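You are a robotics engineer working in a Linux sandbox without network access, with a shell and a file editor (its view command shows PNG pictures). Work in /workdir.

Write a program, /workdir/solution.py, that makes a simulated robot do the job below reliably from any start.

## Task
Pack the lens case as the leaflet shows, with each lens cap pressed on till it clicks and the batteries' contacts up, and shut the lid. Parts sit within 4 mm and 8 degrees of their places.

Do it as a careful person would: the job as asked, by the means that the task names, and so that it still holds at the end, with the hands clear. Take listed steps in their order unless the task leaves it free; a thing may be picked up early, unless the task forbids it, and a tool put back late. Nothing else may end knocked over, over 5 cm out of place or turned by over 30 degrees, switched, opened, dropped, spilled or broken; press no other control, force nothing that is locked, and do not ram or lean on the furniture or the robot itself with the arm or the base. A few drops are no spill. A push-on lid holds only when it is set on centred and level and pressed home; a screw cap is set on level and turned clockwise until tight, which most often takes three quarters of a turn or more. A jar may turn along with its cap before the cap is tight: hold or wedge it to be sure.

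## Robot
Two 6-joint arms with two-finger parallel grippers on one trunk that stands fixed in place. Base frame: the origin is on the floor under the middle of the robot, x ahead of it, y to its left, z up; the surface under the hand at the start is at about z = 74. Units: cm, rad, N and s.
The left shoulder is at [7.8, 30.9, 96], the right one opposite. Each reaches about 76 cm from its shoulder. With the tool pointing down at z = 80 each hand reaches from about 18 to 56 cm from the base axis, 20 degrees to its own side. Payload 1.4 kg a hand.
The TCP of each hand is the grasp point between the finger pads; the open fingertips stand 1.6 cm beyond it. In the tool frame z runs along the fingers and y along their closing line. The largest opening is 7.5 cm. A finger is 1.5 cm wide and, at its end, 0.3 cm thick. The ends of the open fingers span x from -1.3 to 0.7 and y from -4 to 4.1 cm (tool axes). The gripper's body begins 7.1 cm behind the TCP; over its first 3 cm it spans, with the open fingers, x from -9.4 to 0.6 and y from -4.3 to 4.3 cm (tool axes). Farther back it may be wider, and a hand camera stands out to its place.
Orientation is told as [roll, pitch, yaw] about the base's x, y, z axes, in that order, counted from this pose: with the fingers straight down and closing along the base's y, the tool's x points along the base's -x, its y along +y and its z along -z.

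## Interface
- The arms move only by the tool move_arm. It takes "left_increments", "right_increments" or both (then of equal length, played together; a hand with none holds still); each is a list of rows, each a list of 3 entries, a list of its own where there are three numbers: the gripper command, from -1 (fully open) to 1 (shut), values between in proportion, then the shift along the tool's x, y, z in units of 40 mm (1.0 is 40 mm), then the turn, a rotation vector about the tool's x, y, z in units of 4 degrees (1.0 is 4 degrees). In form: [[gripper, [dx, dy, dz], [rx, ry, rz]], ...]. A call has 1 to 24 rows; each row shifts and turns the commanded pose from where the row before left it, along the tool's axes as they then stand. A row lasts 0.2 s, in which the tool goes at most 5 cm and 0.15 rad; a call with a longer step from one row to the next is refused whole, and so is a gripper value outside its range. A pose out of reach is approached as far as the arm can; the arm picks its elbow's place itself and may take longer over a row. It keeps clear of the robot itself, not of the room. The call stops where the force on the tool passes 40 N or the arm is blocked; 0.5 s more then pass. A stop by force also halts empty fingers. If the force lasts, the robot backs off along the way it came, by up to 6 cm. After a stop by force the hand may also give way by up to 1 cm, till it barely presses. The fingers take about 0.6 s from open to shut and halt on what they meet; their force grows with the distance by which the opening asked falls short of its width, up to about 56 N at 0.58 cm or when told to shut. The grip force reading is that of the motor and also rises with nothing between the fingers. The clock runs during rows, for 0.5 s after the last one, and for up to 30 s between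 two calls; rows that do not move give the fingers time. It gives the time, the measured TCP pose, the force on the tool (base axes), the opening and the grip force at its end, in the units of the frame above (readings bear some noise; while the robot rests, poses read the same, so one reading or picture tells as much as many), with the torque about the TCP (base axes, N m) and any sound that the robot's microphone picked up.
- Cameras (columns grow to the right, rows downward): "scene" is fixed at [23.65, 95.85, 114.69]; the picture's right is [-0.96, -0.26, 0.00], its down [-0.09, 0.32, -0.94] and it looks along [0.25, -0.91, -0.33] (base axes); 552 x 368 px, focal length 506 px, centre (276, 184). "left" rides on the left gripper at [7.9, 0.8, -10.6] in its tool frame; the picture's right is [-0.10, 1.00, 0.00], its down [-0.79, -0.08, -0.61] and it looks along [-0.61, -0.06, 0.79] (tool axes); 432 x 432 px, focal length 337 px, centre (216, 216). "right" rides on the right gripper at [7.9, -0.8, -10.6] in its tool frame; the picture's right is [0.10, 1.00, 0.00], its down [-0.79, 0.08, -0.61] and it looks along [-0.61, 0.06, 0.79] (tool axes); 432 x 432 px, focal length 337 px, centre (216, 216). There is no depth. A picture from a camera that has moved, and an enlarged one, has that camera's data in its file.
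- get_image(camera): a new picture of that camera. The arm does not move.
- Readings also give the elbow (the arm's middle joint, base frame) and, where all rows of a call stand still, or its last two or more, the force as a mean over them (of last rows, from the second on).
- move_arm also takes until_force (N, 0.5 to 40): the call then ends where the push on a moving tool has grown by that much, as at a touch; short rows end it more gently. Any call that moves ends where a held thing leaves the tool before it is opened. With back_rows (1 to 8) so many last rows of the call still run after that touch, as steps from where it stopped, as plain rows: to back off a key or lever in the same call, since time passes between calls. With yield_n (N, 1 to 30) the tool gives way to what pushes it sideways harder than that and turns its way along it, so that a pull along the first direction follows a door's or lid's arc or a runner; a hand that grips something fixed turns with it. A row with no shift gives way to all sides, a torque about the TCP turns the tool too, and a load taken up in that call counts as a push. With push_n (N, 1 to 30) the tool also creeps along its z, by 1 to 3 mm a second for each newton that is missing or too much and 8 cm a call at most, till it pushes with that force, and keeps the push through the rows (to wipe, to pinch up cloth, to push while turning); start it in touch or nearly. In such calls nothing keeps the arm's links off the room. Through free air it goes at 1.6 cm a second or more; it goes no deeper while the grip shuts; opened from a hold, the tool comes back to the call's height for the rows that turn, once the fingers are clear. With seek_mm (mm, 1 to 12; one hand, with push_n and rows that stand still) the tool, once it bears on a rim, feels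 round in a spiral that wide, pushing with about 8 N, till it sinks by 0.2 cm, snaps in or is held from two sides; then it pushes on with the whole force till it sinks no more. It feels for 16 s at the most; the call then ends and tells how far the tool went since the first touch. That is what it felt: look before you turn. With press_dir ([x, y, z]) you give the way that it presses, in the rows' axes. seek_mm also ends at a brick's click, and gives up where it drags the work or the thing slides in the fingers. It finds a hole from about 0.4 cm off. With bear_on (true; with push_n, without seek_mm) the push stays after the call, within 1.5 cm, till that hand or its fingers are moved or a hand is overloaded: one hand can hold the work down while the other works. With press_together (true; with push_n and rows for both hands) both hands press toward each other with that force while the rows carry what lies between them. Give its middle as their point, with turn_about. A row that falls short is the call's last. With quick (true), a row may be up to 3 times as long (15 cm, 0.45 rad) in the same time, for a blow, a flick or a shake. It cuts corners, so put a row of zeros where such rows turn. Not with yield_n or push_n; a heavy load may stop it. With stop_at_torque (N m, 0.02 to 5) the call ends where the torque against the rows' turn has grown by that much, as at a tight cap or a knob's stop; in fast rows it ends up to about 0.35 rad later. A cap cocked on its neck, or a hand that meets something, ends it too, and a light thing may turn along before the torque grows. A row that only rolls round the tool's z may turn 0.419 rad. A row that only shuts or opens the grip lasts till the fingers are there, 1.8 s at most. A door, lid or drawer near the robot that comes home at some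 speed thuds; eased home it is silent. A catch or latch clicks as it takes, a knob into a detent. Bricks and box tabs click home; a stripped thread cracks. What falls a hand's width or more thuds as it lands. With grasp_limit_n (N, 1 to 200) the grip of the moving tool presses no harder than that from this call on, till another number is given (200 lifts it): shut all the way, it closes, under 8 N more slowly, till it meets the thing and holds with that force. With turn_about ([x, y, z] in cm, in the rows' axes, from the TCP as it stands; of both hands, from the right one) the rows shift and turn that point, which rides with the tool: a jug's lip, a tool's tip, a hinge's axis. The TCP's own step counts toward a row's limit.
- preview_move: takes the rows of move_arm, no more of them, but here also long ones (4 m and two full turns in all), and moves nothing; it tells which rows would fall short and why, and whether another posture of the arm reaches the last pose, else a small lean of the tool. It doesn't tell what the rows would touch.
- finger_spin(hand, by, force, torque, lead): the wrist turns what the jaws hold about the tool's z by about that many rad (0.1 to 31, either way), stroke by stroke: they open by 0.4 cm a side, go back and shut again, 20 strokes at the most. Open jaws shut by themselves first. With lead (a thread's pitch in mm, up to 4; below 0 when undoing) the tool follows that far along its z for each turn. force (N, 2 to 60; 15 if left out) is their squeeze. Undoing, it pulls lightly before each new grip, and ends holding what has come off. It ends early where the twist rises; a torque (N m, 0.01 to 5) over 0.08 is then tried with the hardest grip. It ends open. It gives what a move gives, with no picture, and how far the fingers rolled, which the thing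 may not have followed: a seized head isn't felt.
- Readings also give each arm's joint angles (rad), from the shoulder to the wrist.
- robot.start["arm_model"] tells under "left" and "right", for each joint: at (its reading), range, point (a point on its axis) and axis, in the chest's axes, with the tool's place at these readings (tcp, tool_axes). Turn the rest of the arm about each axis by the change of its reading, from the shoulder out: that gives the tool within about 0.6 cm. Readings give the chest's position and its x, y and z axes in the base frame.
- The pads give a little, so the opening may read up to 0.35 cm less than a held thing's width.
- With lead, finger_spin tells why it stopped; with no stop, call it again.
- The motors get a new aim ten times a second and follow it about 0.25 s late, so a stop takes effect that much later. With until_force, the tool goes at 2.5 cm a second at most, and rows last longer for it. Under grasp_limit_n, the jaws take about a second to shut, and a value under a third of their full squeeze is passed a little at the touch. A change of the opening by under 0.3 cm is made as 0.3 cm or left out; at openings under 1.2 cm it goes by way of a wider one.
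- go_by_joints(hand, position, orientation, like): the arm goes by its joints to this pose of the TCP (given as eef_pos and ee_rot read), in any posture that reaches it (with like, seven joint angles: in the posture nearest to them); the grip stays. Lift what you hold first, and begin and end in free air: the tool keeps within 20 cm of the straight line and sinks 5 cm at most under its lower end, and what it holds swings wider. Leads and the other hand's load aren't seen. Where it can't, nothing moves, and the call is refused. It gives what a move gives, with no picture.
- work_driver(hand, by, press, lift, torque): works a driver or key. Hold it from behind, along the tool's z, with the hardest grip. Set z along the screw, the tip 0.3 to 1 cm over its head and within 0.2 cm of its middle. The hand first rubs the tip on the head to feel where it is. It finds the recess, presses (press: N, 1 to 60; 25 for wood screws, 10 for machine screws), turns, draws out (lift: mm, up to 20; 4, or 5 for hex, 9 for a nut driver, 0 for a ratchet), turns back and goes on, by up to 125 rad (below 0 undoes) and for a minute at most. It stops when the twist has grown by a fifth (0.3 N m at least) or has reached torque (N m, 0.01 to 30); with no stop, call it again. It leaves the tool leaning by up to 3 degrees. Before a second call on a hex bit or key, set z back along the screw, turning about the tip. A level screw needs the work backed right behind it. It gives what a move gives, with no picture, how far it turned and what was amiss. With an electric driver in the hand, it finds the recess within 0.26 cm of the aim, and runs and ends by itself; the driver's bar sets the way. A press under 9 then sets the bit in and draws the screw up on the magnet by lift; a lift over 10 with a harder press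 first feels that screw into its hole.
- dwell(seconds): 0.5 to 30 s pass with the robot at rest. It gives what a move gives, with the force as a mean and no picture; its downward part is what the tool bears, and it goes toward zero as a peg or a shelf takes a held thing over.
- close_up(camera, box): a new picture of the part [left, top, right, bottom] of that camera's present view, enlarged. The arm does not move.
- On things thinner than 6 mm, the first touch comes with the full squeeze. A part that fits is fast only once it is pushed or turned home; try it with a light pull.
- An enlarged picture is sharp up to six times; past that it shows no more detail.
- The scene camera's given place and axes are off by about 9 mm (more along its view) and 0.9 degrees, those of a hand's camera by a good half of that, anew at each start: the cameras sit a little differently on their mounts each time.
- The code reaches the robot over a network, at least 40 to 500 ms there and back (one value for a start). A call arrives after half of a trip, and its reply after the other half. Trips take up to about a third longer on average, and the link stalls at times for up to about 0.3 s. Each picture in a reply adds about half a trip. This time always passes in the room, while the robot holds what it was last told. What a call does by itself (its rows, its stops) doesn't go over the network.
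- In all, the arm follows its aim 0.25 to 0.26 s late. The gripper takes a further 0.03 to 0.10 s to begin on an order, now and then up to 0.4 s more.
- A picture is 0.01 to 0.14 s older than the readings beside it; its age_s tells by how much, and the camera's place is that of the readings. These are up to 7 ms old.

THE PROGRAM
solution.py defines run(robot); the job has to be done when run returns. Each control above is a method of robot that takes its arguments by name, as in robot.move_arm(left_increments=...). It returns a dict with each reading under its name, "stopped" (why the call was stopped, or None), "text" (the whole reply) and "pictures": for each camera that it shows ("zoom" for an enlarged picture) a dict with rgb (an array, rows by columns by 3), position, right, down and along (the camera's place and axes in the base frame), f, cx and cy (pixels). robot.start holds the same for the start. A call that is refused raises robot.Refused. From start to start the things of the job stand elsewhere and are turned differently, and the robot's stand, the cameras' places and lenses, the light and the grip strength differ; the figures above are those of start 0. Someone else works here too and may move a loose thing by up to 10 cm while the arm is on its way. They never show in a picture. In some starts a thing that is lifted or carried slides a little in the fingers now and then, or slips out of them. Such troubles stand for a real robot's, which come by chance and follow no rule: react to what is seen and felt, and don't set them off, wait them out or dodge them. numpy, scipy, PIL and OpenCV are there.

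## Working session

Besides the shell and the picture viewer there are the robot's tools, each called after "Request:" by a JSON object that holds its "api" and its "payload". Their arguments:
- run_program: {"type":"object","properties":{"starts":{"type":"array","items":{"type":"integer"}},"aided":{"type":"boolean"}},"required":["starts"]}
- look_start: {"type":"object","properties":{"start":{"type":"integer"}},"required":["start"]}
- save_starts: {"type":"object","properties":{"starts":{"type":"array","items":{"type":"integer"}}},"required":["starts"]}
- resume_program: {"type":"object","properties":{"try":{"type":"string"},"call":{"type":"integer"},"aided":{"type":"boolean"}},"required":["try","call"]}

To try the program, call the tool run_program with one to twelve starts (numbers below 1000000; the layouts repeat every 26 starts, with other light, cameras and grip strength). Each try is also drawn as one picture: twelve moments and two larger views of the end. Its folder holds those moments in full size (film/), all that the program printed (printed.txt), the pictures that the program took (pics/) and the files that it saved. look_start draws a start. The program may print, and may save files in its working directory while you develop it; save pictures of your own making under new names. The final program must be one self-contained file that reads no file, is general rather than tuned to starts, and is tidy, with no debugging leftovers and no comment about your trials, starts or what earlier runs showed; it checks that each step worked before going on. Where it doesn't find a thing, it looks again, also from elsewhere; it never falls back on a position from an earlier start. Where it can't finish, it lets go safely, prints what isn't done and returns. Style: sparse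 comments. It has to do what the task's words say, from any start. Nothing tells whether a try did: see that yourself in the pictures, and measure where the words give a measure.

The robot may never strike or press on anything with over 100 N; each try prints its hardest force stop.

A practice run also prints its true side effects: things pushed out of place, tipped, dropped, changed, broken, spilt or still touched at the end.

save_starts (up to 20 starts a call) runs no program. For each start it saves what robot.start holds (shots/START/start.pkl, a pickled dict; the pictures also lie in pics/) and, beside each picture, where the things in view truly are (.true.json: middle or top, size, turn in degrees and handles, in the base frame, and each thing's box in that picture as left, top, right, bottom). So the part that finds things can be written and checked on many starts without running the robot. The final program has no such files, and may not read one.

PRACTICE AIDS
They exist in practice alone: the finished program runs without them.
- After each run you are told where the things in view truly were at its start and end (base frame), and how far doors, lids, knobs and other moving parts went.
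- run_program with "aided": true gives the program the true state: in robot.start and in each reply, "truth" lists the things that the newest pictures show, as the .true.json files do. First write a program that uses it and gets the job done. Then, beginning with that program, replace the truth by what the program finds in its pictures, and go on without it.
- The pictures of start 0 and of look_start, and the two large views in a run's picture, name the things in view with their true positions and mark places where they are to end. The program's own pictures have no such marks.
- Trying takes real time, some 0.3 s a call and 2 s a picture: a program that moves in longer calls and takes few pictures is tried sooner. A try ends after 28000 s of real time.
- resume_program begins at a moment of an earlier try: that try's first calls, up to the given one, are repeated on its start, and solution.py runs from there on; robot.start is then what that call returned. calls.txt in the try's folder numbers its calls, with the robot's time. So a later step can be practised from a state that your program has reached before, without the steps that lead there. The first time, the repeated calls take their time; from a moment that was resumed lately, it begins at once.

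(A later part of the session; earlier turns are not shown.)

```bash
cd /workdir; cat src/c_models.py src/d_world.py
```

```text
# The things of the job. A part's frame is at the middle of its foot, the case's at the middle of its foam's top,
# with x along the hinge and y toward it.

ANY = (0, 0, 0)
ON_DARK = {'red': (1, -0.3, -0.3), 'yellow': (1, 0.8, -0.4), 'green': (-0.3, 1, 0.1), 'white': (1, 1, 1),
           'orange': (1, 0.5, -0.2), 'blue': (0, 0.4, 1), 'grey': (1, 1, 1)}
ON_TABLE = {'red': (1, -0.6, -0.4), 'yellow': (0.6, 0.4, -1), 'green': (-0.65, 1, -0.35), 'white': (1, 0.6, 0.2),
            'orange': (1, 0, -1), 'blue': (-1, 0, 1), 'grey': (-1, 0, 1), 'gold': (0.5, 0.3, -1),
            'black': (0.45, -0.25, -1)}
HUES = {'red': ((0.55, -0.15), (2, 0.1)), 'yellow': ((0.15, 0.5), (0.35, 1.6)), 'green': ((-0.4, 0.25), (-1.6, 1.4)),
        'white': ((-0.25, -0.25), (0.15, 0.15))}
LENSES = {'red': (5.5, 4.8, -10.72), 'yellow': (5.1, 5.2, -3.42), 'green': (4.7, 5.5, 3.88), 'white': (4.3, 5.8, 11.18)}
FILTERS = {'orange': -11.5, 'blue': -7.5, 'grey': -3.5}
RACK_SLOTS, RACK_FLOOR = (-4.2, 0, 4.2), 0.6
WELL_Y, SLOT_Y, POCKET_Y, POCKETS = 4.2, -3.8, -4.0, (3.5, 10.3)
FOAM, DEPTH = TABLE + 3.8, 3.0
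HINGE, LID_LENGTH, LID_DEPTH = 8.9, 17.6, 4.4
LID_OPEN, LID_AJAR = 108 * DEG, 60 * DEG
CAP_HEIGHT, CAP_DEPTH = 1.4, 1.1


def has_hue(logs, colour, within=0.3):
    """HUES gives each paint's range of (red - green, green - blue); yellow is paler still in full sun."""
    a, b = np.array(HUES[colour])
    chroma = -np.diff(logs, axis=-1) - a
    bleached = np.clip(logs.max(-1) - 0.3, 0, 0.3) * (colour == 'yellow')
    return norm(chroma - np.clip(chroma @ (b - a) / ((b - a) @ (b - a)), -bleached, 1)[..., None] * (b - a)) < within


def case_edges():
    labels = [marking(oblong(x, 0.7, -0.15, 2.65, 0.76, 0.33), ON_DARK[c]) for c, (_, _, x) in LENSES.items()]
    labels += [marking(oblong(x, -7.34, -0.15, 2.24, 0.94, 0.33), ON_DARK[c]) for c, x in FILTERS.items()]
    return Edges(*labels, marking(oblong(0, 0, -0.15, 29.98, 16.37, 0.8), (-1, -0.1, 0.5)))


def bevelled_top(radius, height, count, step):
    """The outline of a round top with a bevelled edge: either of the bevel's rims, as the view has it."""
    place, tangent, out = circle(0, 0, height, radius, count)
    bevel = unit(out + EZ)
    return (edge_rows(place - 0.12 * EZ, tangent, bevel, bevel, out, unit(step)),
            edge_rows(place - 0.12 * out, tangent, bevel, EZ, bevel - 0.07 * EZ, unit(step)))


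def lens_edges(colour, count):
    r, h = LENSES[colour][0] / 2, LENSES[colour][1]
    place, tangent, out = circle(0, 0, h - 1.3, r + 0.04, count)
    return Edges(edge_rows(place, tangent, unit(out + EZ), unit(out + 0.3 * EZ), out - 0.07 * EZ, unit(ON_TABLE[colour])),
                 side_edge(circle(0, 0, h - 2, r + 0.03, count), ON_DARK[colour]),
                 side_edge(circle(0, 0, h - 1.25, r - 0.22, count), ON_DARK[colour], -1),
                 side_edge(circle(0, 0, 0.36, r - 0.02, count // 2), ON_TABLE['black']),
                 *bevelled_top(r - 0.31, h + 0.02, count // 2, ON_TABLE['black']))


def cap_edges(colour, count, step=None):
    r, step = LENSES[colour][0] / 2, step or ON_TABLE[colour]
    return Edges(*bevelled_top(r, CAP_HEIGHT, count, step), side_edge(circle(0, 0, 0, r, count), step))


def battery_edges(spacing, step=ON_TABLE['white']):
    contacts = [marking(oblong(x, 0, 5.22, 0.4, 0.81, spacing), ON_TABLE['gold']) for x in (-0.81, 0, 0.81)]
    return Edges(*contacts, top_edge(oblong(0, 0, 5.1, 3.78, 2.18, 1.6 * spacing), step),
                 side_edge(oblong(0, 0, 0.1, 3.78, 2.18, 1.6 * spacing), step))


def rack_edges(spacing):
    outline = [edge(oblong(0, 0, z, 13, 7.2, spacing), (1, 0.2, -1)) for edge, z in ((top_edge, 2), (side_edge, 0))]
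    return Edges(*outline)


def box_edges(size, spacing):
    """All twelve edges of a box, each seen while one of its two faces is."""
    rows, axes, half = [], np.eye(3), np.array(size) / 2
    for k, first, second in zip(*grid(range(3), (-1, 1), (-1, 1))):
        a, b = first * axes[k - 1], second * axes[k - 2]
        count = int(max(size[k] / spacing, 7))
        place = (a + b + EZ + axes[k] * np.linspace(-0.8, 0.8, count)[:, None]) * half - 0.02 * (a + b)
        rows += [edge_rows(place, axes[k], unit(a + b), front, back, ANY) for front, back in ((a, 0 * a), (b, a))]
    return Edges(*rows)


def finger_edges():
    outer = np.array([[0.64, 3.945, 1.6], [0.655, 4.42, -1.16], [0.685, 5.76, -4.41]])
    inner = np.array([[0.48, 3.742, 1.6], [-0.53, 3.75, 1.63], [-1.83, 3.77, 0.26], [-4.94, 3.96, -3.32]])
    lines = [(a, b, 8, EY) for a, b in zip(outer, outer[1:])] + [(a, b, 6, -EY) for a, b in zip(inner, inner[1:])]
    rows = []
    for mirror in ([1, 1, 1], [1, -1, 1]):
        for a, b, count, out in lines + [(outer[0], inner[0], 3, EZ)]:
            place = a + (b - a) * np.linspace(0.15, 0.85, count)[:, None]
            rows.append(edge_rows(place * mirror, unit(b - a) * mirror, out * mirror, unit(EX - EZ), 0 * EZ,
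                                  unit([-0.7, -1, -1.3])))
    return Edges(*rows)


def gripper_hulls(width):
    """Convex pieces of the gripper as its own camera sees it, in the tool frame."""
    front = [[0.65, 0.2, 1.63], [0.6, 0, 1.63], [-0.55, 0, 1.65], [-1.85, 0, 0.3], [-3.1, 0.05, -1.2], [0.67, 0.7, -1.2]]
    back = [[-3.1, 0.05, -1.2], [0.67, 0.7, -1.2], [-5, 0.2, -3.3], [-9.5, 0.4, -4.3], [0.7, 2.8, -5.8], [0.7, 0.3, -6.5]]
    hulls = [(np.array(piece) + [0, width / 2, 0]) * [1, sign, 1] for piece in (front, back) for sign in (1, -1)]
    return hulls + [np.c_[tuple(grid([0.8, -9.5], [-6.5, 6.5], [-5.9, -10]))]]


def lid_edges():
    """The lid's outline against whatever lies beyond it, and its label."""
    rows, axes, half = [], np.eye(3), np.array([15.5, 8.7, 1.95])
    for k, first, second in zip(*grid(range(3), (-1, 1), (-1, 1))):
        a, b = first * axes[k - 1], second * axes[k - 2]
        place = (a + b + axes[k] * np.linspace(-0.85, 0.85, int(2 * half[k]))[:, None]) * half + [0, -HINGE, half[2]]
        if (a + b)[1] < 1:
            rows += [edge_rows(place, axes[k], unit(a + b), *faces, unit(ON_TABLE['orange'])) for faces in ((a, b), (b, a))]
    return Edges(*rows, marking(oblong(0, 0.2 - HINGE, 3.9, 10.15, 3.05, 0.6), ON_TABLE['blue']))


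CASE_EDGES, FINGER_EDGES, LID_EDGES = case_edges(), finger_edges(), lid_edges()


class Solid:
    """A box, given by its pose and its ranges, whose upright corners are rounded by radius."""

    def __init__(self, pose, xs, ys, zs, radius=0.0, owner=None):
        ranges = np.array([xs, ys, zs], float)
        self.pose, self.half = pose @ shift(*ranges.mean(1)), np.ptp(ranges, axis=1) / 2
        self.radius, self.owner, self.inverse = float(radius), owner, inv(self.pose)
        self.core, self.reach = (self.half - [radius, radius, 0])[:, None], np.abs(self.pose[:3, :3]) @ self.half

    def distance(self, points):
        shape, inverse = points.shape[:-1], self.inverse.astype(points.dtype)
        x, y, z = np.abs(inverse[:3, :3] @ points.reshape(-1, 3).T + inverse[:3, 3:]) - self.core.astype(points.dtype)
        side = np.sqrt(np.maximum(x, 0) ** 2 + np.maximum(y, 0) ** 2) + np.minimum(np.maximum(x, y), 0) - self.radius
        return (np.sqrt(np.maximum(side, 0) ** 2 + np.maximum(z, 0) ** 2) + np.minimum(np.maximum(side, z), 0)).reshape(shape)

    def corners(self, margin=0.0):
        if self.radius:
            return apply(self.pose, np.vstack([circle(0, 0, z * self.half[2], self.radius + margin, 20)[0] for z in (-1, 1)]))
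        return apply(self.pose, np.c_[tuple(grid(*[(-h, h) for h in self.half + [margin, margin, 0]]))])

    def blocks(self, eye, points, margin=0.0):
        a, b = [p @ self.inverse[:3, :3].T + self.inverse[:3, 3] for p in (eye, points)]
        half = self.half + margin - [0.1 * self.radius, 0.1 * self.radius, 0]
        ray = np.where(np.abs(b - a) < 1e-9, 1e-9, b - a)
        near, far = (-half - a) / ray, (half - a) / ray
        return np.maximum(np.minimum(near, far).max(-1), 0) < np.minimum(np.maximum(near, far).min(-1), 0.995)


def lid_frame(case, angle):
    """At the hinge, with the shut lid lying along -y and rising along z."""
    return case @ shift(y=HINGE) @ turn(0, -angle)


def case_solids(case, angle=LID_OPEN):
    lid = lid_frame(case, angle)
    return [Solid(case, (-15.5, 15.5), (-8.7, 8.9), (-3.8, 0), owner='case'),
            Solid(case, (-4.8, 4.8), (-11.4, -8.7), (-2.8, -0.6), owner='case'),
            Solid(lid, (-15.5, 15.5), (-LID_LENGTH, 0), (0, LID_DEPTH), owner='lid'),
            Solid(lid, (-2, 2), (-LID_LENGTH - 0.6, -LID_LENGTH), (-1.2, 1.5), owner='lid')]


class Thing:
    """A loose thing. Its pose is None while it hasn't been found; once packed it has a seat in the case's frame."""

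    def __init__(self, kind, colour, size, model, rough, gap, period=0.0):
        self.kind, self.colour, self.size = kind, colour, np.array(size, float)
        self.model, self.rough, self.gap, self.period = model, rough, gap, period
        self.name = f'{colour} {kind}'.strip()
        self.close = cap_edges(colour, 64, ANY) if kind == 'cap' else battery_edges(0.2, ANY) if kind == 'battery' else model
        self.pose, self.seat, self.failures = None, None, 0

    def solid(self, pose=None):
        x, y, z = self.size
        return Solid(self.pose if pose is None else pose, (-x / 2, x / 2), (-y / 2, y / 2), (0, z),
                     0.0 if self.period else x / 2, self)

    def seats(self):
        if self.kind == 'battery':
            return [shift(x, POCKET_Y, -DEPTH) for x in POCKETS]
        if self.kind == 'filter':
            return [shift(FILTERS[self.colour], SLOT_Y, -DEPTH)]
        _, height, x = LENSES[self.colour]
        return [shift(x, WELL_Y, (height - CAP_DEPTH) * (self.kind == 'cap') - DEPTH)]

    def plausible(self, view, poses):
        """Those of the poses at which a point or two of the thing would have about the right colour."""
        if self.kind == 'cap':
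            return poses[has_hue(view.colours(shift(z=CAP_HEIGHT), poses[:, :3, 3]), self.colour, 0.45)]
        if self.kind == 'lens' and self.colour != 'white':
            toward = unit((view.pose[:3, 3] - poses[:, :3, 3]) * [1, 1, 0]) * (self.size[0] / 2 - 0.05)
            return poses[np.any([has_hue(view.colours(shift(z=self.size[2] - drop), poses[:, :3, 3] + toward * out),
                                         self.colour, 0.4) for drop, out in ((1.4, 1), (1.1, 0.9), (1.7, 1.1))], 0)]
        if self.kind == 'rack':
            logs = [view.colours(shift(x, y, 2), poses[:, :3, 3]) for x, y in zip(*grid(span(2, 2), span(2, 2)))]
            poses = poses[np.sum([log[:, 0] > log[:, 2] + 0.1 for log in logs], 0) >= 4]
        if self.kind == 'battery':
            gold = [view.colours(shift(x, y, 5.2), poses[:, :3, 3]) @ unit(ON_TABLE['gold'])
                    for x, y in ((0, 0), (0.7, 0.7), (-0.7, 0.7), (0.7, -0.7), (-0.7, -0.7))]
            poses = poses[gold[0] > np.sort(gold[1:], 0)[2] + 0.08]
        return (poses[:, None] @ turn(2, np.arange(0, self.period + 0.01, 0.21))).reshape(-1, 4, 4)

    def painted(self, view, model, fit, within):
        if self.kind not in ('lens', 'cap'):
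            return True
        rows = [k for k in fit.index if self.kind == 'cap' or 1 < self.size[2] - model.place[k, 2] < 2.1]
        logs = view.colours(fit.world, (model.place - (0.15 if self.kind == 'lens' else 0.4) * model.out)[rows])
        return has_hue(logs, self.colour, within).sum() > 0.5 * max(len(rows), 10)


def make_parts():
    parts = [Thing('lens', c, (d, d, h), lens_edges(c, 64), lens_edges(c, 20), 0.3) for c, (d, h, _) in LENSES.items()]
    parts += [Thing('cap', c, (d, d, CAP_HEIGHT), cap_edges(c, 64), cap_edges(c, 20), 0.35)
              for c, (d, _, _) in LENSES.items()]
    parts += [Thing('filter', c, (0.8, 5, 5), box_edges((0.8, 5, 5), 0.3), None, 0.2, np.pi) for c in FILTERS]
    return parts + [Thing('battery', '', (3.8, 2.2, 5.2), battery_edges(0.2), battery_edges(0.8), 0.22, np.pi)
                    for _ in POCKETS]


SHEET = turn(0, 63 * DEG) @ shift(y=14.85)


def leaflet_edges():
    """The three pictures of the shut case in the leaflet's lower row."""
    rows = []
    for x, slant, length, width in ((-5.1, -0.25, 8.2, 4.6), (4.9, -0.25, 8.2, 4.6), (15.0, 0, 9.0, 5.4)):
        place, tangent, out = oblong(0, 0, 0, length, width, 2.0)
        T = SHEET @ flat(x, -7.4, slant, 0)
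        R = T[:3, :3].T
        rows.append(edge_rows(apply(T, place), tangent @ R, out @ R, EZ @ R, 0 * EZ, unit((1, -0.4, -0.7))))
    return Edges(*rows)


# What is known of the table and of the arms' own errors.

class Calibration:
    """Kalman filter over the case's x, y and yaw and, for each arm, the errors of its joints, base and camera."""

    SIGMA = [0.01, 0.008, 0.008, 0.035, 0.025, 0.04] + [0.9, 0.35, 0.2, 0.003, 0.007, 1e-4] + [0.35, 0.35, 0.65] + [0.004] * 3
    BASE_TILT = -1 * DEG

    def __init__(self):
        self.x = np.zeros(39)
        self.forget()

    def forget(self):
        self.P = doubt(2, 2, 0.1, *self.SIGMA * 2)

    def errors(self, side, x=None):
        return (self.x if x is None else x)[12 - 9 * side:30 - 9 * side].reshape(3, 6)

    def base(self, side, x=None):
        foot = shift(6, 30 * side, 96)
        return foot @ from_twist(self.errors(side, x)[1]) @ turn(1, self.BASE_TILT) @ inv(foot)

    def tool(self, side, q, x=None):
        return self.base(side, x) @ fk(side, q + self.errors(side, x)[0])

    def joints(self, side, T):
        """The joint readings at which the tool truly is at T."""
        return ik(side, inv(self.base(side)) @ T) - self.errors(side)[0]

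    def mount(self, side, x=None):
        return camera_mount(side) @ from_twist(self.errors(side, x)[2])

    def case(self, x=None):
        return flat(*(self.x if x is None else x)[:3], FOAM)

    def put_case(self, pose, sigma):
        self.x[:3] = pose[0, 3], pose[1, 3], yaw_of(pose)
        self.P[:3, :] = self.P[:, :3] = 0
        self.P[:3, :3] = doubt(sigma, sigma, sigma / 15)

    def expect(self, side, relative):
        """A relative pose as the filter expects it, its derivative by the state, and its covariance."""
        T, H = relative(self.x), np.zeros((6, len(self.x)))
        for k in np.r_[:3, 12 - 9 * side:30 - 9 * side]:
            H[:, k] = to_twist(inv(T) @ relative(self.x + 1e-4 * np.eye(len(self.x))[k])) / 1e-4
        joints = H[:, 12 - 9 * side:18 - 9 * side]
        return T, H, H @ self.P @ H.T + 0.0022 ** 2 * joints @ joints.T + doubt(0.03, 0.03, 0.05, 0.002, 0.002, 0.002)

    def learn(self, expected, fit):
        T, H, S = expected
        change, gain = to_twist(inv(T) @ fit.pose), self.P @ H.T @ np.linalg.inv(S)
        if change @ np.linalg.solve(S, change) > 60:
            return False
        self.x += gain @ change
        self.P -= gain @ (S - fit.doubt) @ gain.T
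        return True


def peaks(poses, scores, apart, count, least):
    chosen = []
    while len(chosen) < count and len(scores) and scores.max() > least:
        chosen.append(poses[scores.argmax()])
        far = norm(poses[:, :2, 3] - chosen[-1][:2, 3]) > apart
        poses, scores = poses[far], scores[far]
    return chosen


def best_near(view, model, pose, half, step, yaws, gap):
    x, y, yaw = grid(span(half, step), span(half, step), yaws)
    poses = pose @ flat(x, y, yaw, 0)
    scores = match(view, model, poses, gap)
    return poses[scores.argmax()], scores.max()


class World:
    def __init__(self):
        self.calibration = Calibration()
        self.parts = make_parts()
        self.rack = Thing('rack', '', (13, 7.2, 2), rack_edges(0.4), rack_edges(1.6), 0.8, np.pi)
        self.leaflet, self.table, self.case_known, self.case_lost, self.lid = None, None, False, False, LID_OPEN
        self.empty = []

    @property
    def case(self):
        return self.calibration.case()

    def solids(self, skip=(), case=None, lid=None):
        case = self.case if case is None else case
        solids = [t.solid(None if t.seat is None else case @ t.seat) for t in self.parts + [self.rack]
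                  if t.pose is not None and t not in skip]
        if self.case_known:
            solids += case_solids(case, self.lid if lid is None else lid)
        if self.leaflet is not None:
            solids += [Solid(self.leaflet @ SHEET, (-21, 21), (-15, 15), (-1, 0.1), owner='leaflet'),
                       Solid(self.leaflet, (-21, 21), (11, 19.5), (0, 20), owner='leaflet')]
        return [s for s in solids if s.owner not in skip]

    def leaflet_outline(self):
        if self.leaflet is None:
            return np.zeros((0, 4))
        x, y = grid(span(21, 1.5), (-0.5, 8))
        return np.c_[apply(self.leaflet, np.c_[x, y, 0 * x])[:, :2], 0 * x + 0.5, 3.5 + 2 * y]

    def in_sight(self, eye, points, skip=(), margin=0.1, solids=None):
        clear = np.ones(points.shape[:-1], bool)
        for solid in self.solids(skip) if solids is None else solids:
            clear &= ~solid.blocks(eye, points, margin)
        return clear

    def unhidden(self, view, model, pose, skip):
        clear = self.in_sight(view.pose[:3, 3], apply(pose, model.place), skip)
        return Edges(model.rows[clear]) if clear.sum() > 8 else None

    def visible(self, view, thing, pose):
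        """The thing's edges that nothing hides; the rack's go together with those of the filters in it."""
        model = self.unhidden(view, thing.model, pose, (thing,))
        for part in self.racked() if model and thing is self.rack else ():
            own = self.unhidden(view, part.model, part.pose, (part,))
            model = Edges(model.rows, own.moved(inv(thing.pose) @ part.pose)) if own else model
        return model

    def see_fingers(self, view):
        """Finds how the camera sits on its mount, from the outline of the open fingers."""
        side = view.arm.side
        expected = self.calibration.expect(side, lambda x: inv(self.calibration.mount(side, x)))
        poses = shift(*grid(span(1.6, 0.08), span(1.6, 0.08), span(2.4, 0.24))) @ expected[0]
        start = poses[match(view, FINGER_EDGES, view.pose @ poses, 0.1).argmax()]
        fit = Fit(view, FINGER_EDGES, start, (0.3, 0.2, 0.1, 0.08), expected[2], expected[0])
        return fit.support > 0.7 and self.calibration.learn(expected, fit)

    def see_case(self, view):
        """Fits the case near where it is expected. Gives its pose as this picture has it, or None."""
        cal, side = self.calibration, view.arm.side
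        if self.shown(view) < 18:
            return None
        expected = cal.expect(side, lambda x: inv(cal.tool(side, view.q, x) @ cal.mount(side, x)) @ cal.case(x))
        T, _, S = expected
        model = self.unhidden(view, CASE_EDGES, self.case, ('case',))
        unsure = np.sqrt(max(S[0, 0], S[1, 1]))
        start, _ = best_near(view, model, self.case, min(3 * unsure + 0.5, 5), 0.25,
                             span(min(3 * np.sqrt(S[5, 5]), 0.2), 0.025), 0.22)
        fit = Fit(view, model, inv(view.pose) @ start, (0.5, 0.3, 0.15, 0.08)[int(unsure < 0.4):], S, T)
        labels = (model.step[fit.index].sum(1) > 0).sum()
        clear = fit.support > 0.55 and labels >= (30 if unsure > 0.5 else 12) or fit.support > 0.8 and unsure < 0.5
        return fit.world if clear and fit.count >= 16 and cal.learn(expected, fit) else None

    def search_case(self, views):
        """Looks for the coloured labels anywhere, and tries the case at every turn about each."""
        guesses = []
        for view in views:
            spots = self.spots(view, FOAM, 0.45, 0, ())
            for colour, at in (('green', (LENSES['green'][2], 0.7)), ('blue', (FILTERS['blue'], -7.34))):
                blob = Edges(marking(circle(0, 0, 0, 0.6, 8), ON_TABLE[colour]))
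                for spot in peaks(spots, match(view, blob, spots, 0.55), 2.5, 4, 0.3):
                    x, y, yaw = grid(span(0.7, 0.7), [0], span(np.pi, 3 * DEG))
                    poses = spot @ turn(2, yaw) @ shift(x - at[0], y - at[1])
                    pose = poses[match(view, CASE_EDGES, poses, 0.35).argmax()]
                    guesses.append((view, *best_near(view, CASE_EDGES, pose, 0.6, 0.3, span(3 * DEG, 1.5 * DEG), 0.3)))
        for view, pose, score in sorted(guesses, key=lambda g: -g[2])[:6]:
            self.calibration.put_case(pose, 2.0)
            self.case_known = True
            if score > 0.25 and self.see_case(view) is not None:
                return True
        self.case_known = False
        return False

    def calibrate(self, views, fingers):
        """The second round starts afresh from the first one's result, so that an early misfit doesn't stay."""
        for again in (False, True):
            if again:
                self.calibration.forget()
                for view in fingers:
                    self.see_fingers(view)
            for view in sorted(views, key=self.shown, reverse=True):
                self.see_case(view)

    def shown(self, view):
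        clear = self.in_sight(view.pose[:3, 3], apply(self.case, CASE_EDGES.place), ('case',))
        return (clear & np.isfinite(view.colours(self.case, CASE_EDGES.place)[:, 0])).sum()

    def spots(self, view, z, step, height, solids, around=None, within=0.0):
        """Places on the table whose point at this height the picture shows."""
        x, y = grid(np.arange(21, 82, step), np.arange(-62, 62, step))
        points = np.c_[x, y, 0 * x + z + height]
        if around is not None:
            points = points[norm(points[:, :2] - around[:2]) < within]
        eye = view.pose[:3, 3]
        uv = view.pixels(apply(inv(view.pose), points))
        keep = np.all((uv > 0) & (uv < view.size - 1), 1) & (norm(points - eye) < 62)
        points, uv = points[keep], uv[keep].astype(int)
        points = points[np.isfinite(view.log[uv[:, 1], uv[:, 0], 0])]
        for solid in solids:
            points = points[~solid.blocks(eye, points) & (solid.distance(points - [0, 0, height - 0.5]) > 0.8)]
        return shift(points[:, 0], points[:, 1], z)

    def search_leaflet(self, views):
        model, views = leaflet_edges(), [view.without(case_solids(self.case)) for view in views]
        x, y, yaw = grid(np.arange(48, 82, 1.2), np.arange(-55, 56, 1.6), np.radians(np.arange(-126, -53, 6)))
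        poses = flat(x, y, yaw)
        for gap, half, step in ((1.2, 1.6, 0.4), (0.6, 0.6, 0.2), (0.4, 0, 1)):
            total, middles = np.zeros(len(poses)), (poses @ [5, 3.4, 6.6, 1])[:, :3]
            for view in views:
                near = np.flatnonzero(np.all(np.abs(view.pixels(apply(inv(view.pose), middles)) - view.centre) < 230, 1))
                total[near] += np.maximum(match(view, model, poses[near], gap) - 0.3, 0)
            best = poses[total.argmax()]
            x, y, yaw = grid(span(half, step), span(half, step), span(3 * half * DEG, 3 * step * DEG))
            poses = best @ flat(x, y, yaw, 0)
        self.leaflet = best if total.max() > 0.7 else None

    def measure_table(self, views):
        """Bounds within which there surely is table: its front edge as seen, else as far as things stand on it."""
        corners = np.vstack([s.corners() for s in self.solids(('lid', 'leaflet'))])[:, :2]
        self.table = np.array([corners.min(0), corners.max(0)])
        y, xs = span(50, 2), np.arange(14, self.table[0, 0] + 1.5, 0.4)
        edge = Edges(marking((np.c_[0 * y, y, 0 * y], EY, -EX), (-1, -0.2, 0.6)))
        scores = sum(match(view, edge, flat(xs, 0), 0.5) for view in views)
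        if scores.max() > 2.5:
            self.table[0, 0] = xs[scores.argmax()]

    def fit_standing(self, view, thing, pose, hue=0.3):
        """Fits a thing that stands upright at about this pose; None if the picture doesn't show it there."""
        model = self.visible(view, thing, pose)
        if model is None:
            return None
        fit = Fit(view, model, inv(view.pose) @ pose, (0.3, 0.15, 0.08),
                  doubt(0.5, 0.5, 0.15, 0.008, 0.008, 0.1 if thing.period else 0.001))
        fit.seen *= len(model.rows) / len(thing.model.rows)
        if fit.seen < 0.3 or fit.count < 10 or not thing.painted(view, model, fit, hue):
            return None
        fit.thing, fit.view = thing, view
        # A narrow gap tells a thing's sharp edges from the soft ones of a patch of light.
        sharp = match(view, model, fit.world[None], max(0.04, 1.5 * norm(fit.pose[:3, 3]) / view.f))[0]
        fit.merit = max(sharp, 0) * fit.support * min(fit.seen + 0.2, 1)
        return fit

    def refit(self, view, thing, pose, within):
        model = self.visible(view, thing, pose)
        if model is None:
            return None
        for step in (within / 7, within / 30):
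            pose, _ = best_near(view, model, pose, 7 * step, step, span(step * bool(thing.period), step / 4), max(step, 0.1))
        return self.fit_standing(view, thing, pose, 0.55)

    def sightings(self, view, things, around=None, within=0.0):
        """Every place where this picture seems to show one of these things."""
        found, spots = [], {}
        big = [s for s in self.solids() if isinstance(s.owner, str)]
        for thing in {t.name: t for t in things}.values():
            step = 1.1 * thing.gap
            if thing.kind not in spots:
                spots[thing.kind] = self.spots(view, TABLE, step, 0.8 * thing.size[2], big, around, within)
            poses = thing.plausible(view, spots[thing.kind])
            many = 1 if thing.colour in ('red', 'green') else 3
            for pose in peaks(poses, match(view, thing.rough, poses, thing.gap), 2.5, many, 0.3):
                pose, score = best_near(view, thing.model, pose, step, step / 3, span(0.12 * bool(thing.period), 0.04), 0.17)
                found.append(self.fit_standing(view, thing, pose) if score > 0.25 else None)
        return [fit for fit in found if fit and fit.merit > 0.15]

    def assign(self, fits, things):
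        """Gives the things, the surest first, the places on which their sightings agree; yields each with its votes."""
        fits = list(fits)
        while True:
            solids, names = self.solids(), [t.name for t in things if t.pose is None]
            fits = [f for f in fits if f.thing.name in names
                    and sum(norm(f.world[:2, 3] - place) < 1.5 for place in self.empty) < 2
                    and all(s.distance(f.world[:3, 3] + EZ * 0.7) > 0.3 * f.thing.size[1] for s in solids)]
            groups = [[g for g in fits if g.thing.name == f.thing.name and norm(g.world[:2, 3] - f.world[:2, 3]) < 1.2]
                      for f in fits]
            votes = [sum(g.merit ** 3 for g in group) for group in groups]
            if not fits or max(votes) < 0.1:
                return
            group = groups[int(np.argmax(votes))]
            best = max(group, key=lambda f: f.merit / norm(f.pose[:3, 3]))
            thing = next(t for t in things if t.name == best.thing.name and t.pose is None)
            thing.pose = level(best.world, TABLE)
            yield thing, max(votes)
            fits = [f for f in fits if f not in group]
            if thing is self.rack and thing.pose is not None:
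                self.fill_rack([f.view for f in group])

    def fill_rack(self, views):
        """Tells the filters in the rack's three slots apart by how warm their colour is."""
        top = np.c_[tuple(grid([0], span(2, 0.5), [4.95]))]
        slots = [self.rack.pose @ shift(x, 0, RACK_FLOOR) for x in RACK_SLOTS]
        logs = [np.vstack([view.colours(slot, top) for view in views]) for slot in slots]
        warmth = [np.nan_to_num(log[:, 0] - log[:, 2]).sum() / (np.isfinite(log[:, 0]).sum() + 1) for log in logs]
        for colour, k in zip(('blue', 'grey', 'orange'), np.argsort(warmth)):
            self.part('filter', colour).pose = slots[k]

    def racked(self):
        if self.rack.pose is None:
            return []
        return [p for p in self.loose('filter') if p.pose is not None and lean_of(p.pose) < 0.3
                and self.rack.solid().distance(p.pose[:3, 3]) < 0]

    def move(self, thing, pose):
        for part in self.racked() if thing is self.rack else ():
            part.pose = pose @ inv(thing.pose) @ part.pose
        thing.pose = pose

    def loose(self, kind=None):
        return [p for p in self.parts if p.seat is None and kind in (None, p.kind)]

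    def free_seats(self, part):
        return [seat for seat in part.seats() if not any(np.array_equal(seat, p.seat) for p in self.parts)]

    def part(self, kind, colour):
        return next(p for p in self.parts if (p.kind, p.colour) == (kind, colour))
```

```bash
cd /workdir; cat src/e_body.py src/f_arm.py src/g_look.py
```

```text
# The arms' shape as balls (x, y, z, radius), and paths that keep it clear of things.

def balls(a, b, count):
    return np.linspace(a, b, count)


FINGER = np.vstack([balls((0.45, 0.15, 1.45, 0.2), (0.35, 0.35, -1.2, 0.35), 5),
                    balls((-0.4, 0.12, 1.45, 0.17), (-1.7, 0.15, 0.15, 0.2), 3),
                    balls((-2.5, 0.2, -0.8, 0.25), (-4.8, 0.3, -3.4, 0.3), 4),
                    balls((0.15, 0.6, -2.3, 0.6), (-0.4, 1.4, -5.3, 1.3), 3),
                    balls((-1.2, 0.3, -1.2, 0.35), (-3.2, 0.9, -4.8, 0.9), 3),
                    balls((-6.3, 0.4, -4.1, 0.4), (-9.1, 0.5, -4.8, 0.5), 3),
                    balls((-3.5, 1.2, -6.5, 1.3), (-8.3, 1.0, -6.5, 1.2), 3)])
PALM = np.vstack([balls((x, -2.9, -8.4, 2.1), (x, 2.9, -8.4, 2.1), 3) for x in (-1, -4.4, -7.8)]
                 + [balls((-4.4, 0, -11.5, 3.6), (-4.4, 0, -16.6, 3.6), 3),
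                    balls((1.5, 0, -12.3, 1.3), (5.5, 0, -12.3, 1.3), 3), [[8.5, 0, -11.5, 2.3]]])
WRIST_BALLS = np.array([[0, 0, 0, 4.5], [0, 0, 4, 4], [-4, 0, WRIST, 4], [3, 0, WRIST, 3.5]])
FORE_BALLS = balls((0, 0, 0, 5), (0, 0, FORE - 4, 4), 6)
UPPER_BALLS = balls((0, 0, 8, 5), (0, 0, UPPER - 5, 5), 3)
STAND = [Solid(shift(), (-20, 17.3), (-47, 47), (0, 89), owner='stand')]


def hand_balls(width):
    finger = FINGER + [0, width / 2, 0, 0]
    return np.vstack([finger, finger * [1, -1, 1, 1], PALM])


def part_balls(thing, hold):
    """A held part's rims, in the tool frame."""
    x, y, z = thing.size
    rim = oblong(0, 0, 0, x, y, 1.0)[0] if thing.period else circle(0, 0, 0, x / 2, 14)[0]
    points = apply(hold, np.vstack([rim + EZ * h for h in np.linspace(0, z, int(z / 2) + 2)] + [0 * EZ]))
    return np.c_[points, np.zeros(len(points))]


class Trouble(Exception):
    """A step didn't go as planned; the caller may try again."""


LEVER = np.array([40, 40, 32, 22, 18, 10])
RANDOM = np.random.default_rng(0)


class Arm:
    def __init__(self, robot, world, side):
        self.robot, self.world, self.side = robot, world, side
        self.name = 'left' if side > 0 else 'right'
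        self.heard = ''
        self.read(robot.start)
        self.aim = fk(side, self.q)
        self.grip, self.other = -1.0, None
        self.held, self.hold, self.first_hold, self.held_width = None, None, None, 0.0
        self.lens = robot.start['pictures'][self.name]
        self.eye = inv(self.aim) @ np.r_[self.lens['position'], 1]
        self.park = np.array([0.75 * side, -0.3, 1.75, 1.48, 0, 0])

    def read(self, reply):
        roll, pitch, yaw = reply[self.name + '_ee_rot']
        self.q = ik(self.side, shift(*reply[self.name + '_eef_pos']) @ turn(2, yaw) @ turn(1, pitch) @ turn(0, roll) @ DOWN)
        self.width, self.force = reply[self.name + '_gripper_width'], np.array(reply[self.name + '_ft_force'])
        self.stopped = reply['stopped']
        self.heard += ''.join(line for line in reply['text'].splitlines() if line.startswith('heard'))

    def tool_at(self, q):
        return self.world.calibration.tool(self.side, q)

    def joints(self, T):
        return self.world.calibration.joints(self.side, T)

    @property
    def tool(self):
        return self.tool_at(self.q)

    @property
    def mount(self):
        return self.world.calibration.mount(self.side)

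    def frames(self, q):
        cal = self.world.calibration
        return [cal.base(self.side) @ T for T in links(self.side, q + cal.errors(self.side)[0])]

    def solids(self, q):
        upper, fore, wrist, tool = self.frames(q)
        return [Solid(upper, (-5, 5), (-5, 5), (-10, UPPER + 4)), Solid(fore, (-5, 5), (-5, 5), (0, FORE + 4)),
                Solid(wrist, (-8, 6), (-5, 5), (0, WRIST + 4)), Solid(tool, (-10, 11), (-7, 7), (-17, 5))]

    def gaps(self, q, solids, width=None, load=None):
        """For each posture, the distance from the solids (4 at most) and the height over the table."""
        hand = hand_balls(self.width if width is None else width)
        shapes = UPPER_BALLS, FORE_BALLS, WRIST_BALLS, hand if load is None else np.vstack([hand, load])
        gap, low = np.full((2, q.size // 6), [[4.0], [np.inf]])
        for T, shape in zip(self.frames(q.reshape(-1, 6)), shapes):
            points, radii = apply(T.astype(np.float32), shape[:, :3].astype(np.float32)), shape[:, 3].astype(np.float32)
            axes = np.ascontiguousarray(points.T)
            least, most = (axes - radii[:, None]).min(1), (axes + radii[:, None]).max(1)
            low = np.minimum(low, least[2])
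            for solid in solids:
                middle, reach = solid.pose[:3, 3:], solid.reach[:, None] + 4
                near = np.flatnonzero(((least < middle + reach) & (most > middle - reach)).all(0))
                if len(near):
                    gap[near] = np.minimum(gap[near], (solid.distance(points[near]) - radii).min(1))
        return np.stack([gap, low - TABLE], -1).reshape(*q.shape[:-1], 2)

    def obstacles(self, skip=()):
        return self.world.solids((self.held, *skip)) + STAND + self.other.solids(self.other.q)

    @property
    def load(self):
        return None if self.held is None else part_balls(self.held, self.hold)

    def play(self, poses, rest=1, **options):
        """Commands the tool through poses as the readings would give them. Says if it went without a stop."""
        poses = list(poses)
        poses += (poses[-1:] or [self.aim]) * rest
        for start in range(0, len(poses), 24):
            rows = []
            for T in poses[start:start + 24]:
                step, self.aim = to_twist(inv(self.aim) @ T), T
                rows.append([self.grip, (step[:3] / 4).tolist(), (step[3:] / (4 * DEG)).tolist()])
            self.read(self.robot.move_arm(**{self.name + '_increments': rows}, **options))
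            if self.stopped:
                self.aim = fk(self.side, self.q)
            if self.held is not None and self.width < self.held_width - 0.45:
                raise Trouble(f'the {self.held.name} has slipped out')
            if self.stopped:
                return False
        return True

    def line(self, T, step=1.0, rest=1, **options):
        """Straight to the true pose T. The aim stays where it is put, so that a push can be taken back."""
        goal = fk(self.side, self.joints(T))
        way = np.r_[goal[:3, 3] - self.aim[:3, 3], to_twist(inv(self.aim) @ goal)[3:]]
        swing = np.abs(self.joints(T) - ik(self.side, self.aim))[:3].max()
        count = int(max(norm(way[:3]) / step, max(norm(way[3:]), min(swing, 1)) / min(0.06 * step + 0.02, 0.14))) + 1
        poses = [shift(*way[:3] * k) @ self.aim @ from_twist(np.r_[0, 0, 0, way[3:] * k])
                 for k in np.arange(1, count + 1) / count]
        return self.play(poses, rest, **options)

    def go(self, T, step=1.0):
        """Straight through free air; the joints' sag and friction are taken up into the aim."""
        if not self.line(T, step):
            raise Trouble(f'the {self.name} hand met something')
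        self.aim = fk(self.side, self.q)

    def push(self, T, force, step=0.5):
        return self.line(self.tool_at(loaded(self.side, self.joints(T), force)), step, 2)

    def settle(self, T, within, height=0.15):
        """Nudges the hand till it rests at T; the joints stick and slip by about a millimetre."""
        for _ in range(12):
            error = T[:3, 3] - self.tool[:3, 3]
            askew = to_twist(inv(self.tool) @ T)[3:] * [1, 1, 0.6]
            if norm(askew) > 1.2 * DEG or norm(error) > 0.4:
                self.go(T)
            elif norm(error[:2]) > within or abs(error[2]) > height:
                error *= [1, 1, abs(error[2]) > height / 2]
                self.play([shift(*error * 0.75) @ self.aim], 0)
            else:
                break
        self.aim = fk(self.side, self.q)

    def set_width(self, width, rows=1, **options):
        self.grip = float(np.clip(1 - width / 3.75, -1, 1))
        self.play([], rows, **options)

    def upright(self, q):
        """The nearest postures in which a held part stands upright, as far as the joints allow."""
        if self.held is None or not len(q):
            return q
        pose = self.tool_at(q) @ self.hold
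        axis = unit(np.cross(pose[:, :3, 2], EZ)) * lean_of(pose)[:, None]
        pose[:, :3, :3] = Rotation.from_rotvec(axis).as_matrix() @ pose[:, :3, :3]
        return np.clip(self.joints(pose @ inv(self.hold)), Q_LOW + 0.25 * np.eye(6)[2], Q_HIGH)

    def way(self, a, b, pace):
        q = np.linspace(a, b, int(norm((b - a) * LEVER) / pace) + 2)
        change = self.upright(q) - q
        if np.abs(change[[0, -1]]).max() > 0.5 or np.abs(np.diff(change, axis=0)).max() > 0.3:
            return q
        return q + change - np.linspace(change[0], change[-1], len(q))

    def route(self, goal, solids):
        """Postures to pass on the way. Margins shrink toward an end that is itself close to something."""
        load, ends = self.load, np.array([self.q, goal])
        at_ends = self.gaps(ends, solids, load=load)

        def free(a, b):
            qs = self.way(a, b, 1.3)
            away = norm((qs[:, None] - ends) * LEVER)[..., None]
            need = np.minimum((at_ends - 0.15 + away * [slope, 0.1 + 1.3 * slope]).min(1), [2.5, 8.0])
            return (self.gaps(qs, solids, load=load) >= need).all()

        slope, trees, tools = 0.15, ([[ends[0]]], [[ends[1]]]), fk(self.side, ends)
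        lifts = ik(self.side, np.vstack([shift(z=up) @ tools @ shift(z=-back) for up, back in ((4, 4), (7, 0), (0, 7))]))
        found = free(*ends) and [ends[0], ends[1]]
        for slope, spread in zip(*grid((0.15, 0.1, 0.05, 0.01), (4, 7, 11, 16, 22))):
            if found:
                break
            vias = ends[0] + (ends[1] - ends[0]) * RANDOM.uniform(-0.2, 1.2, (150, 1)).clip(0, 1)
            vias = np.clip(vias + RANDOM.normal(0, spread, vias.shape) / LEVER, Q_LOW, Q_HIGH)
            vias = self.upright(vias) if slope > 0.07 else vias
            vias = vias[(self.gaps(vias, solids, load=load) > np.minimum(at_ends.min(0) + 1, [2.5, 8])).all(1)]
            vias = sorted(vias, key=lambda v: norm((ends - v) * LEVER).sum())[:16]
            for via in list(lifts[(slack(lifts) > 0) & (spread == 7)]) + vias:
                joined = [next((path + [via] for path in sorted(tree, key=lambda p: norm((p[-1] - via) * LEVER))[:2]
                                if free(path[-1], via)), None) for tree in trees]
                if all(joined):
                    found = joined[0] + joined[1][-2::-1]
                    break
                for tree, path in zip(trees, joined):
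                    tree += [path] if path else []
        if not found:
            raise Trouble(f'no way for the {self.name} arm')
        for k in range(len(found) - 2, 0, -1):
            if free(found[k - 1], found[k + 1]):
                del found[k]
        return found

    def travel(self, goal, skip=()):
        """Along a free route, the slower the nearer it comes to things or to the arm's full stretch."""
        solids = self.obstacles(skip)
        path, poses = self.route(goal, solids), []
        for a, b in zip(path, path[1:]):
            qs = self.way(a, b, 0.25)
            Ts, room = fk(self.side, qs), self.gaps(qs, solids, load=self.load).min(1)
            steps = inv(Ts[:-1]) @ Ts[1:]
            turns = np.maximum(Rotation.from_matrix(steps[:, :3, :3]).magnitude(), np.abs(np.diff(qs, axis=0))[:, :3].max(1))
            speed = np.clip(np.minimum(0.6 + 0.85 * room, 5 * (qs[:, 2] - BEND)), 1, 4)
            time = np.r_[0, np.cumsum(np.maximum(norm(steps[:, :3, 3]), 29 * turns) / speed[1:])]
            ticks = np.linspace(0, time[-1], int(time[-1]) + 2)[1:]
            poses += list(fk(self.side, np.stack([np.interp(ticks, time, angles) for angles in qs.T], 1))) + [Ts[-1]]
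        if not self.play(poses):
            raise Trouble(f'the {self.name} arm met something')
        self.aim = fk(self.side, self.q)

    def look(self, points=None):
        """A picture taken at rest; given points, an enlarged one of the square that holds them."""
        for _ in range(5):
            picture = self.robot.get_image(camera=self.name)['pictures'][self.name] if points is None else self.enlarge(points)
            if norm(picture['position'] - (fk(self.side, self.q) @ self.eye)[:3]) < 0.25:
                break
            self.play([], 3)
            self.aim = fk(self.side, self.q)
        return View(picture, self)

    def enlarge(self, points):
        X, size = apply(inv(self.tool @ self.mount), points), len(self.lens['rgb'])
        uv = X[:, :2] / np.maximum(X[:, 2:], 1) * self.lens['f'] + [self.lens['cx'], self.lens['cy']]
        side = int(np.clip(np.ptp(uv, axis=0).max(), size / 6, size))
        left, top = np.clip((uv.min(0) + uv.max(0) - side) / 2, 0, size - side).astype(int).tolist()
        return self.robot.close_up(camera=self.name, box=[left, top, left + side, top + side])['pictures']['zoom']

    def sees(self, q, points, solids):
        """Which points lie, from each posture, in the part of the picture that the fingers leave free."""
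        cameras = self.tool_at(q) @ self.mount
        X = apply(inv(cameras), points)
        u, v = np.abs(X[..., 0] / X[..., 2]), X[..., 1] / X[..., 2]
        shown = (X[..., 2] > 8) & (v > -0.56) & ((u < 0.56) & (v < -0.16) | (u < 0.17) & (v < 0.22))
        return shown & self.world.in_sight(cameras[..., None, :3, 3], points + 0 * X, solids=solids, margin=0.5)

    def postures(self, count):
        q = RANDOM.uniform([-1.25, -0.6, 0.5, 0.3, -0.9, -1.95], [1.25, 1.3, 2.3, 1.48, 0.9, 1.95], (count, 6))
        tool = fk(self.side, q)
        return q[(np.abs(tool[:, 2, 3] - 95) < 12) & (tool[:, 2, 2] < -0.55) & (tool[:, 0, 3] > 20)]

    def go_to_best(self, q, cost):
        """Goes to the cheapest of these postures that is well clear of everything and can be got to."""
        q = q[np.argsort(cost)[:min(400, np.isfinite(cost).sum())]]
        for goal in q[(self.gaps(q, self.obstacles(), load=self.load) > [3, 8.5]).all(1)][:4]:
            try:
                self.route(goal, self.obstacles())
            except Trouble:
                continue
            self.travel(goal)
            return True
        return False


# Finding things.

SWEEP = [(heading, *joints) for headings, joints in (((0.4, 0, -0.4, -0.8), (-0.2, 1.8, 1.48, 0, 0)),
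                                                     ((-0.8, -0.4, 0, 0.4), (0.25, 1.25, 1.48, 0, 0)),
                                                     ((0.2, -0.15, -0.5, -0.85), (0.58, 0.92, 1.45, -0.25, 1.57)))
         for heading in headings]
CELLS = np.c_[tuple(grid(np.arange(23, 78, 2.5), np.arange(-55, 56, 2.5), [TABLE + 1.4]))]


class Lookout:
    def __init__(self, robot):
        self.world, self.lost = World(), None
        self.arms = [Arm(robot, self.world, side) for side in (-1, 1)]
        self.arms[0].other, self.arms[1].other = self.arms[::-1]

    def use(self, arm):
        if norm((arm.other.q - arm.other.park) * LEVER) > 4:
            arm.other.travel(arm.other.park)

    def view(self, arm, points=None):
        view = arm.look(points)
        view.hide_gripper()
        return view

    def survey(self):
        world, views, fingers = self.world, [], []
        for arm in self.arms:
            arm.go(shift(z=max(102 - arm.tool[2, 3], 0)) @ arm.tool, 2.5)
        for arm in self.arms:
            self.use(arm)
            own = []
            for q in SWEEP:
                arm.travel(np.array(q) * [arm.side, 1, 1, 1, arm.side, arm.side])
                own.append(arm.look())
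            fingers.append(copy.copy(own[0]))
            fingers[-1].log = np.mean([view.log for view in own], 0)
            world.see_fingers(fingers[-1])
            for view in own:
                view.hide_gripper()
            views += own
        if not (world.search_case(views[::2]) or world.search_case(views[1::2])):
            raise Trouble('the case was not found')
        world.calibrate(views, fingers)
        world.search_leaflet(views)
        for arm in self.arms[::-1]:
            self.use(arm)
            for roll in (-1.0, 0.0, 1.0):
                views += self.view_of(arm, apply(world.case, CASE_EDGES.place[::5]), ('case',), 30, roll)
        world.calibrate(views, fingers)
        world.search_leaflet(views)
        self.search([t for t in world.parts if t.kind != 'filter'] + [world.rack], views, looks=8)
        world.measure_table(views)

    def view_of(self, arm, points, skip, distance, roll=None):
        """Moves to where the points show well and takes a picture: a list of one view, or of none."""
        q, middle = arm.postures(6000), points.mean(0)
        q = q[arm.sees(q, middle[None], [])[:, 0]]
        ray = (arm.tool_at(q) @ arm.mount)[:, :3, 3] - middle
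        shown = arm.sees(q, points, self.world.solids(skip)).mean(1)
        cost = 12 * (1 - shown) + np.abs(norm(ray) - distance) / 5 + np.abs(np.arccos(unit(ray)[:, 2]) - 0.45) * 4
        cost += norm((q - arm.q) * LEVER) / 40 if roll is None else 2 * np.abs(q[:, 5] - roll) + np.abs(q[:, 4])
        return [self.view(arm)] if arm.go_to_best(q, np.where(shown > 0.25, cost, np.inf)) else []

    def cover(self, view):
        eye = view.pose[:3, 3]
        shown = np.isfinite(view.colours(shift(), CELLS)[:, 0]) & self.world.in_sight(eye, CELLS, margin=1.0)
        return shown * np.clip((55 - norm(CELLS - eye)) / 25, 0, 0.8)

    def search(self, things, views=(), near=None, looks=20):
        """Looks from ever new places, at what has been seen least, until the things are found and confirmed."""
        world, fits, views = self.world, [], list(views)
        wanted = np.ones(len(CELLS)) if near is None else 0.03 + (norm(CELLS[:, :2] - near[:2]) < 12)
        wanted = wanted * np.clip((76 - np.minimum(*[norm(CELLS[:, :2] - [6, y]) for y in (30, -30)])) / 8, 0, 1)
        for left in range(looks, -1, -1):
            for view in views:
                fits += world.sightings(view, [t for t in things if t.pose is None])
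                wanted *= 1 - self.cover(view)
            for thing, votes in world.assign(fits, things):
                place = thing.pose[:2, 3]
                if votes < 0.9 and not self.confirm(thing):
                    thing.pose, fits = None, [f for f in fits if f.thing.name != thing.name
                                              or norm(f.world[:2, 3] - place) > 1.5]
            if all(t.pose is not None for t in things):
                return True
            wanted *= np.min([s.distance(CELLS) for s in world.solids()], 0) > 1
            views = self.view_most(wanted) if left else []
        return False

    def view_most(self, wanted):
        big, options = [s for s in self.world.solids() if isinstance(s.owner, str)], []
        cells = np.argsort(-wanted)[:250]
        for arm in self.arms:
            if arm.held is None:
                q = arm.postures(3000)
                q = q[(arm.gaps(q, arm.obstacles()) > [3, 8.5]).all(1)]
                reach = norm(CELLS[cells] - (arm.tool_at(q) @ arm.mount)[:, None, :3, 3])
                gain = (arm.sees(q, CELLS[cells], big) * np.clip((55 - reach) / 25, 0, 0.8)) @ wanted[cells]
                options.append((gain.max() * (1.3 if norm(arm.q - arm.park) > 0.2 else 1), arm, q, gain))
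        _, arm, q, gain = max(options, key=lambda option: option[0])
        self.use(arm)
        return [self.view(arm)] if arm.go_to_best(q, -gain) else []

    def confirm(self, thing):
        arms = sorted(self.arms, key=lambda arm: -arm.side * thing.pose[1, 3])
        for arm in (arms[0], arms[0] if abs(thing.pose[1, 3]) > 20 else arms[1]):
            self.use(arm)
            if self.view_of(arm, thing.solid().corners(), (thing,), 24) and self.inspect(arm, thing) is not None:
                return True
        return False

    def inspect(self, arm, thing, within=1.2):
        """Refines a resting thing's pose from an enlarged picture. Gives the pose as this hand sees it, or None."""
        world = self.world
        seen = world.rack if thing in world.racked() else thing
        view = self.view(arm, np.vstack([seen.solid().corners(within), thing.solid().corners(within)]))
        fit = world.refit(view, seen, seen.pose, within)
        if fit is None or fit.merit < 0.32:
            return None
        world.move(seen, level(fit.world, TABLE))
        return shift(z=fit.world[2, 3] - TABLE) @ thing.pose
```

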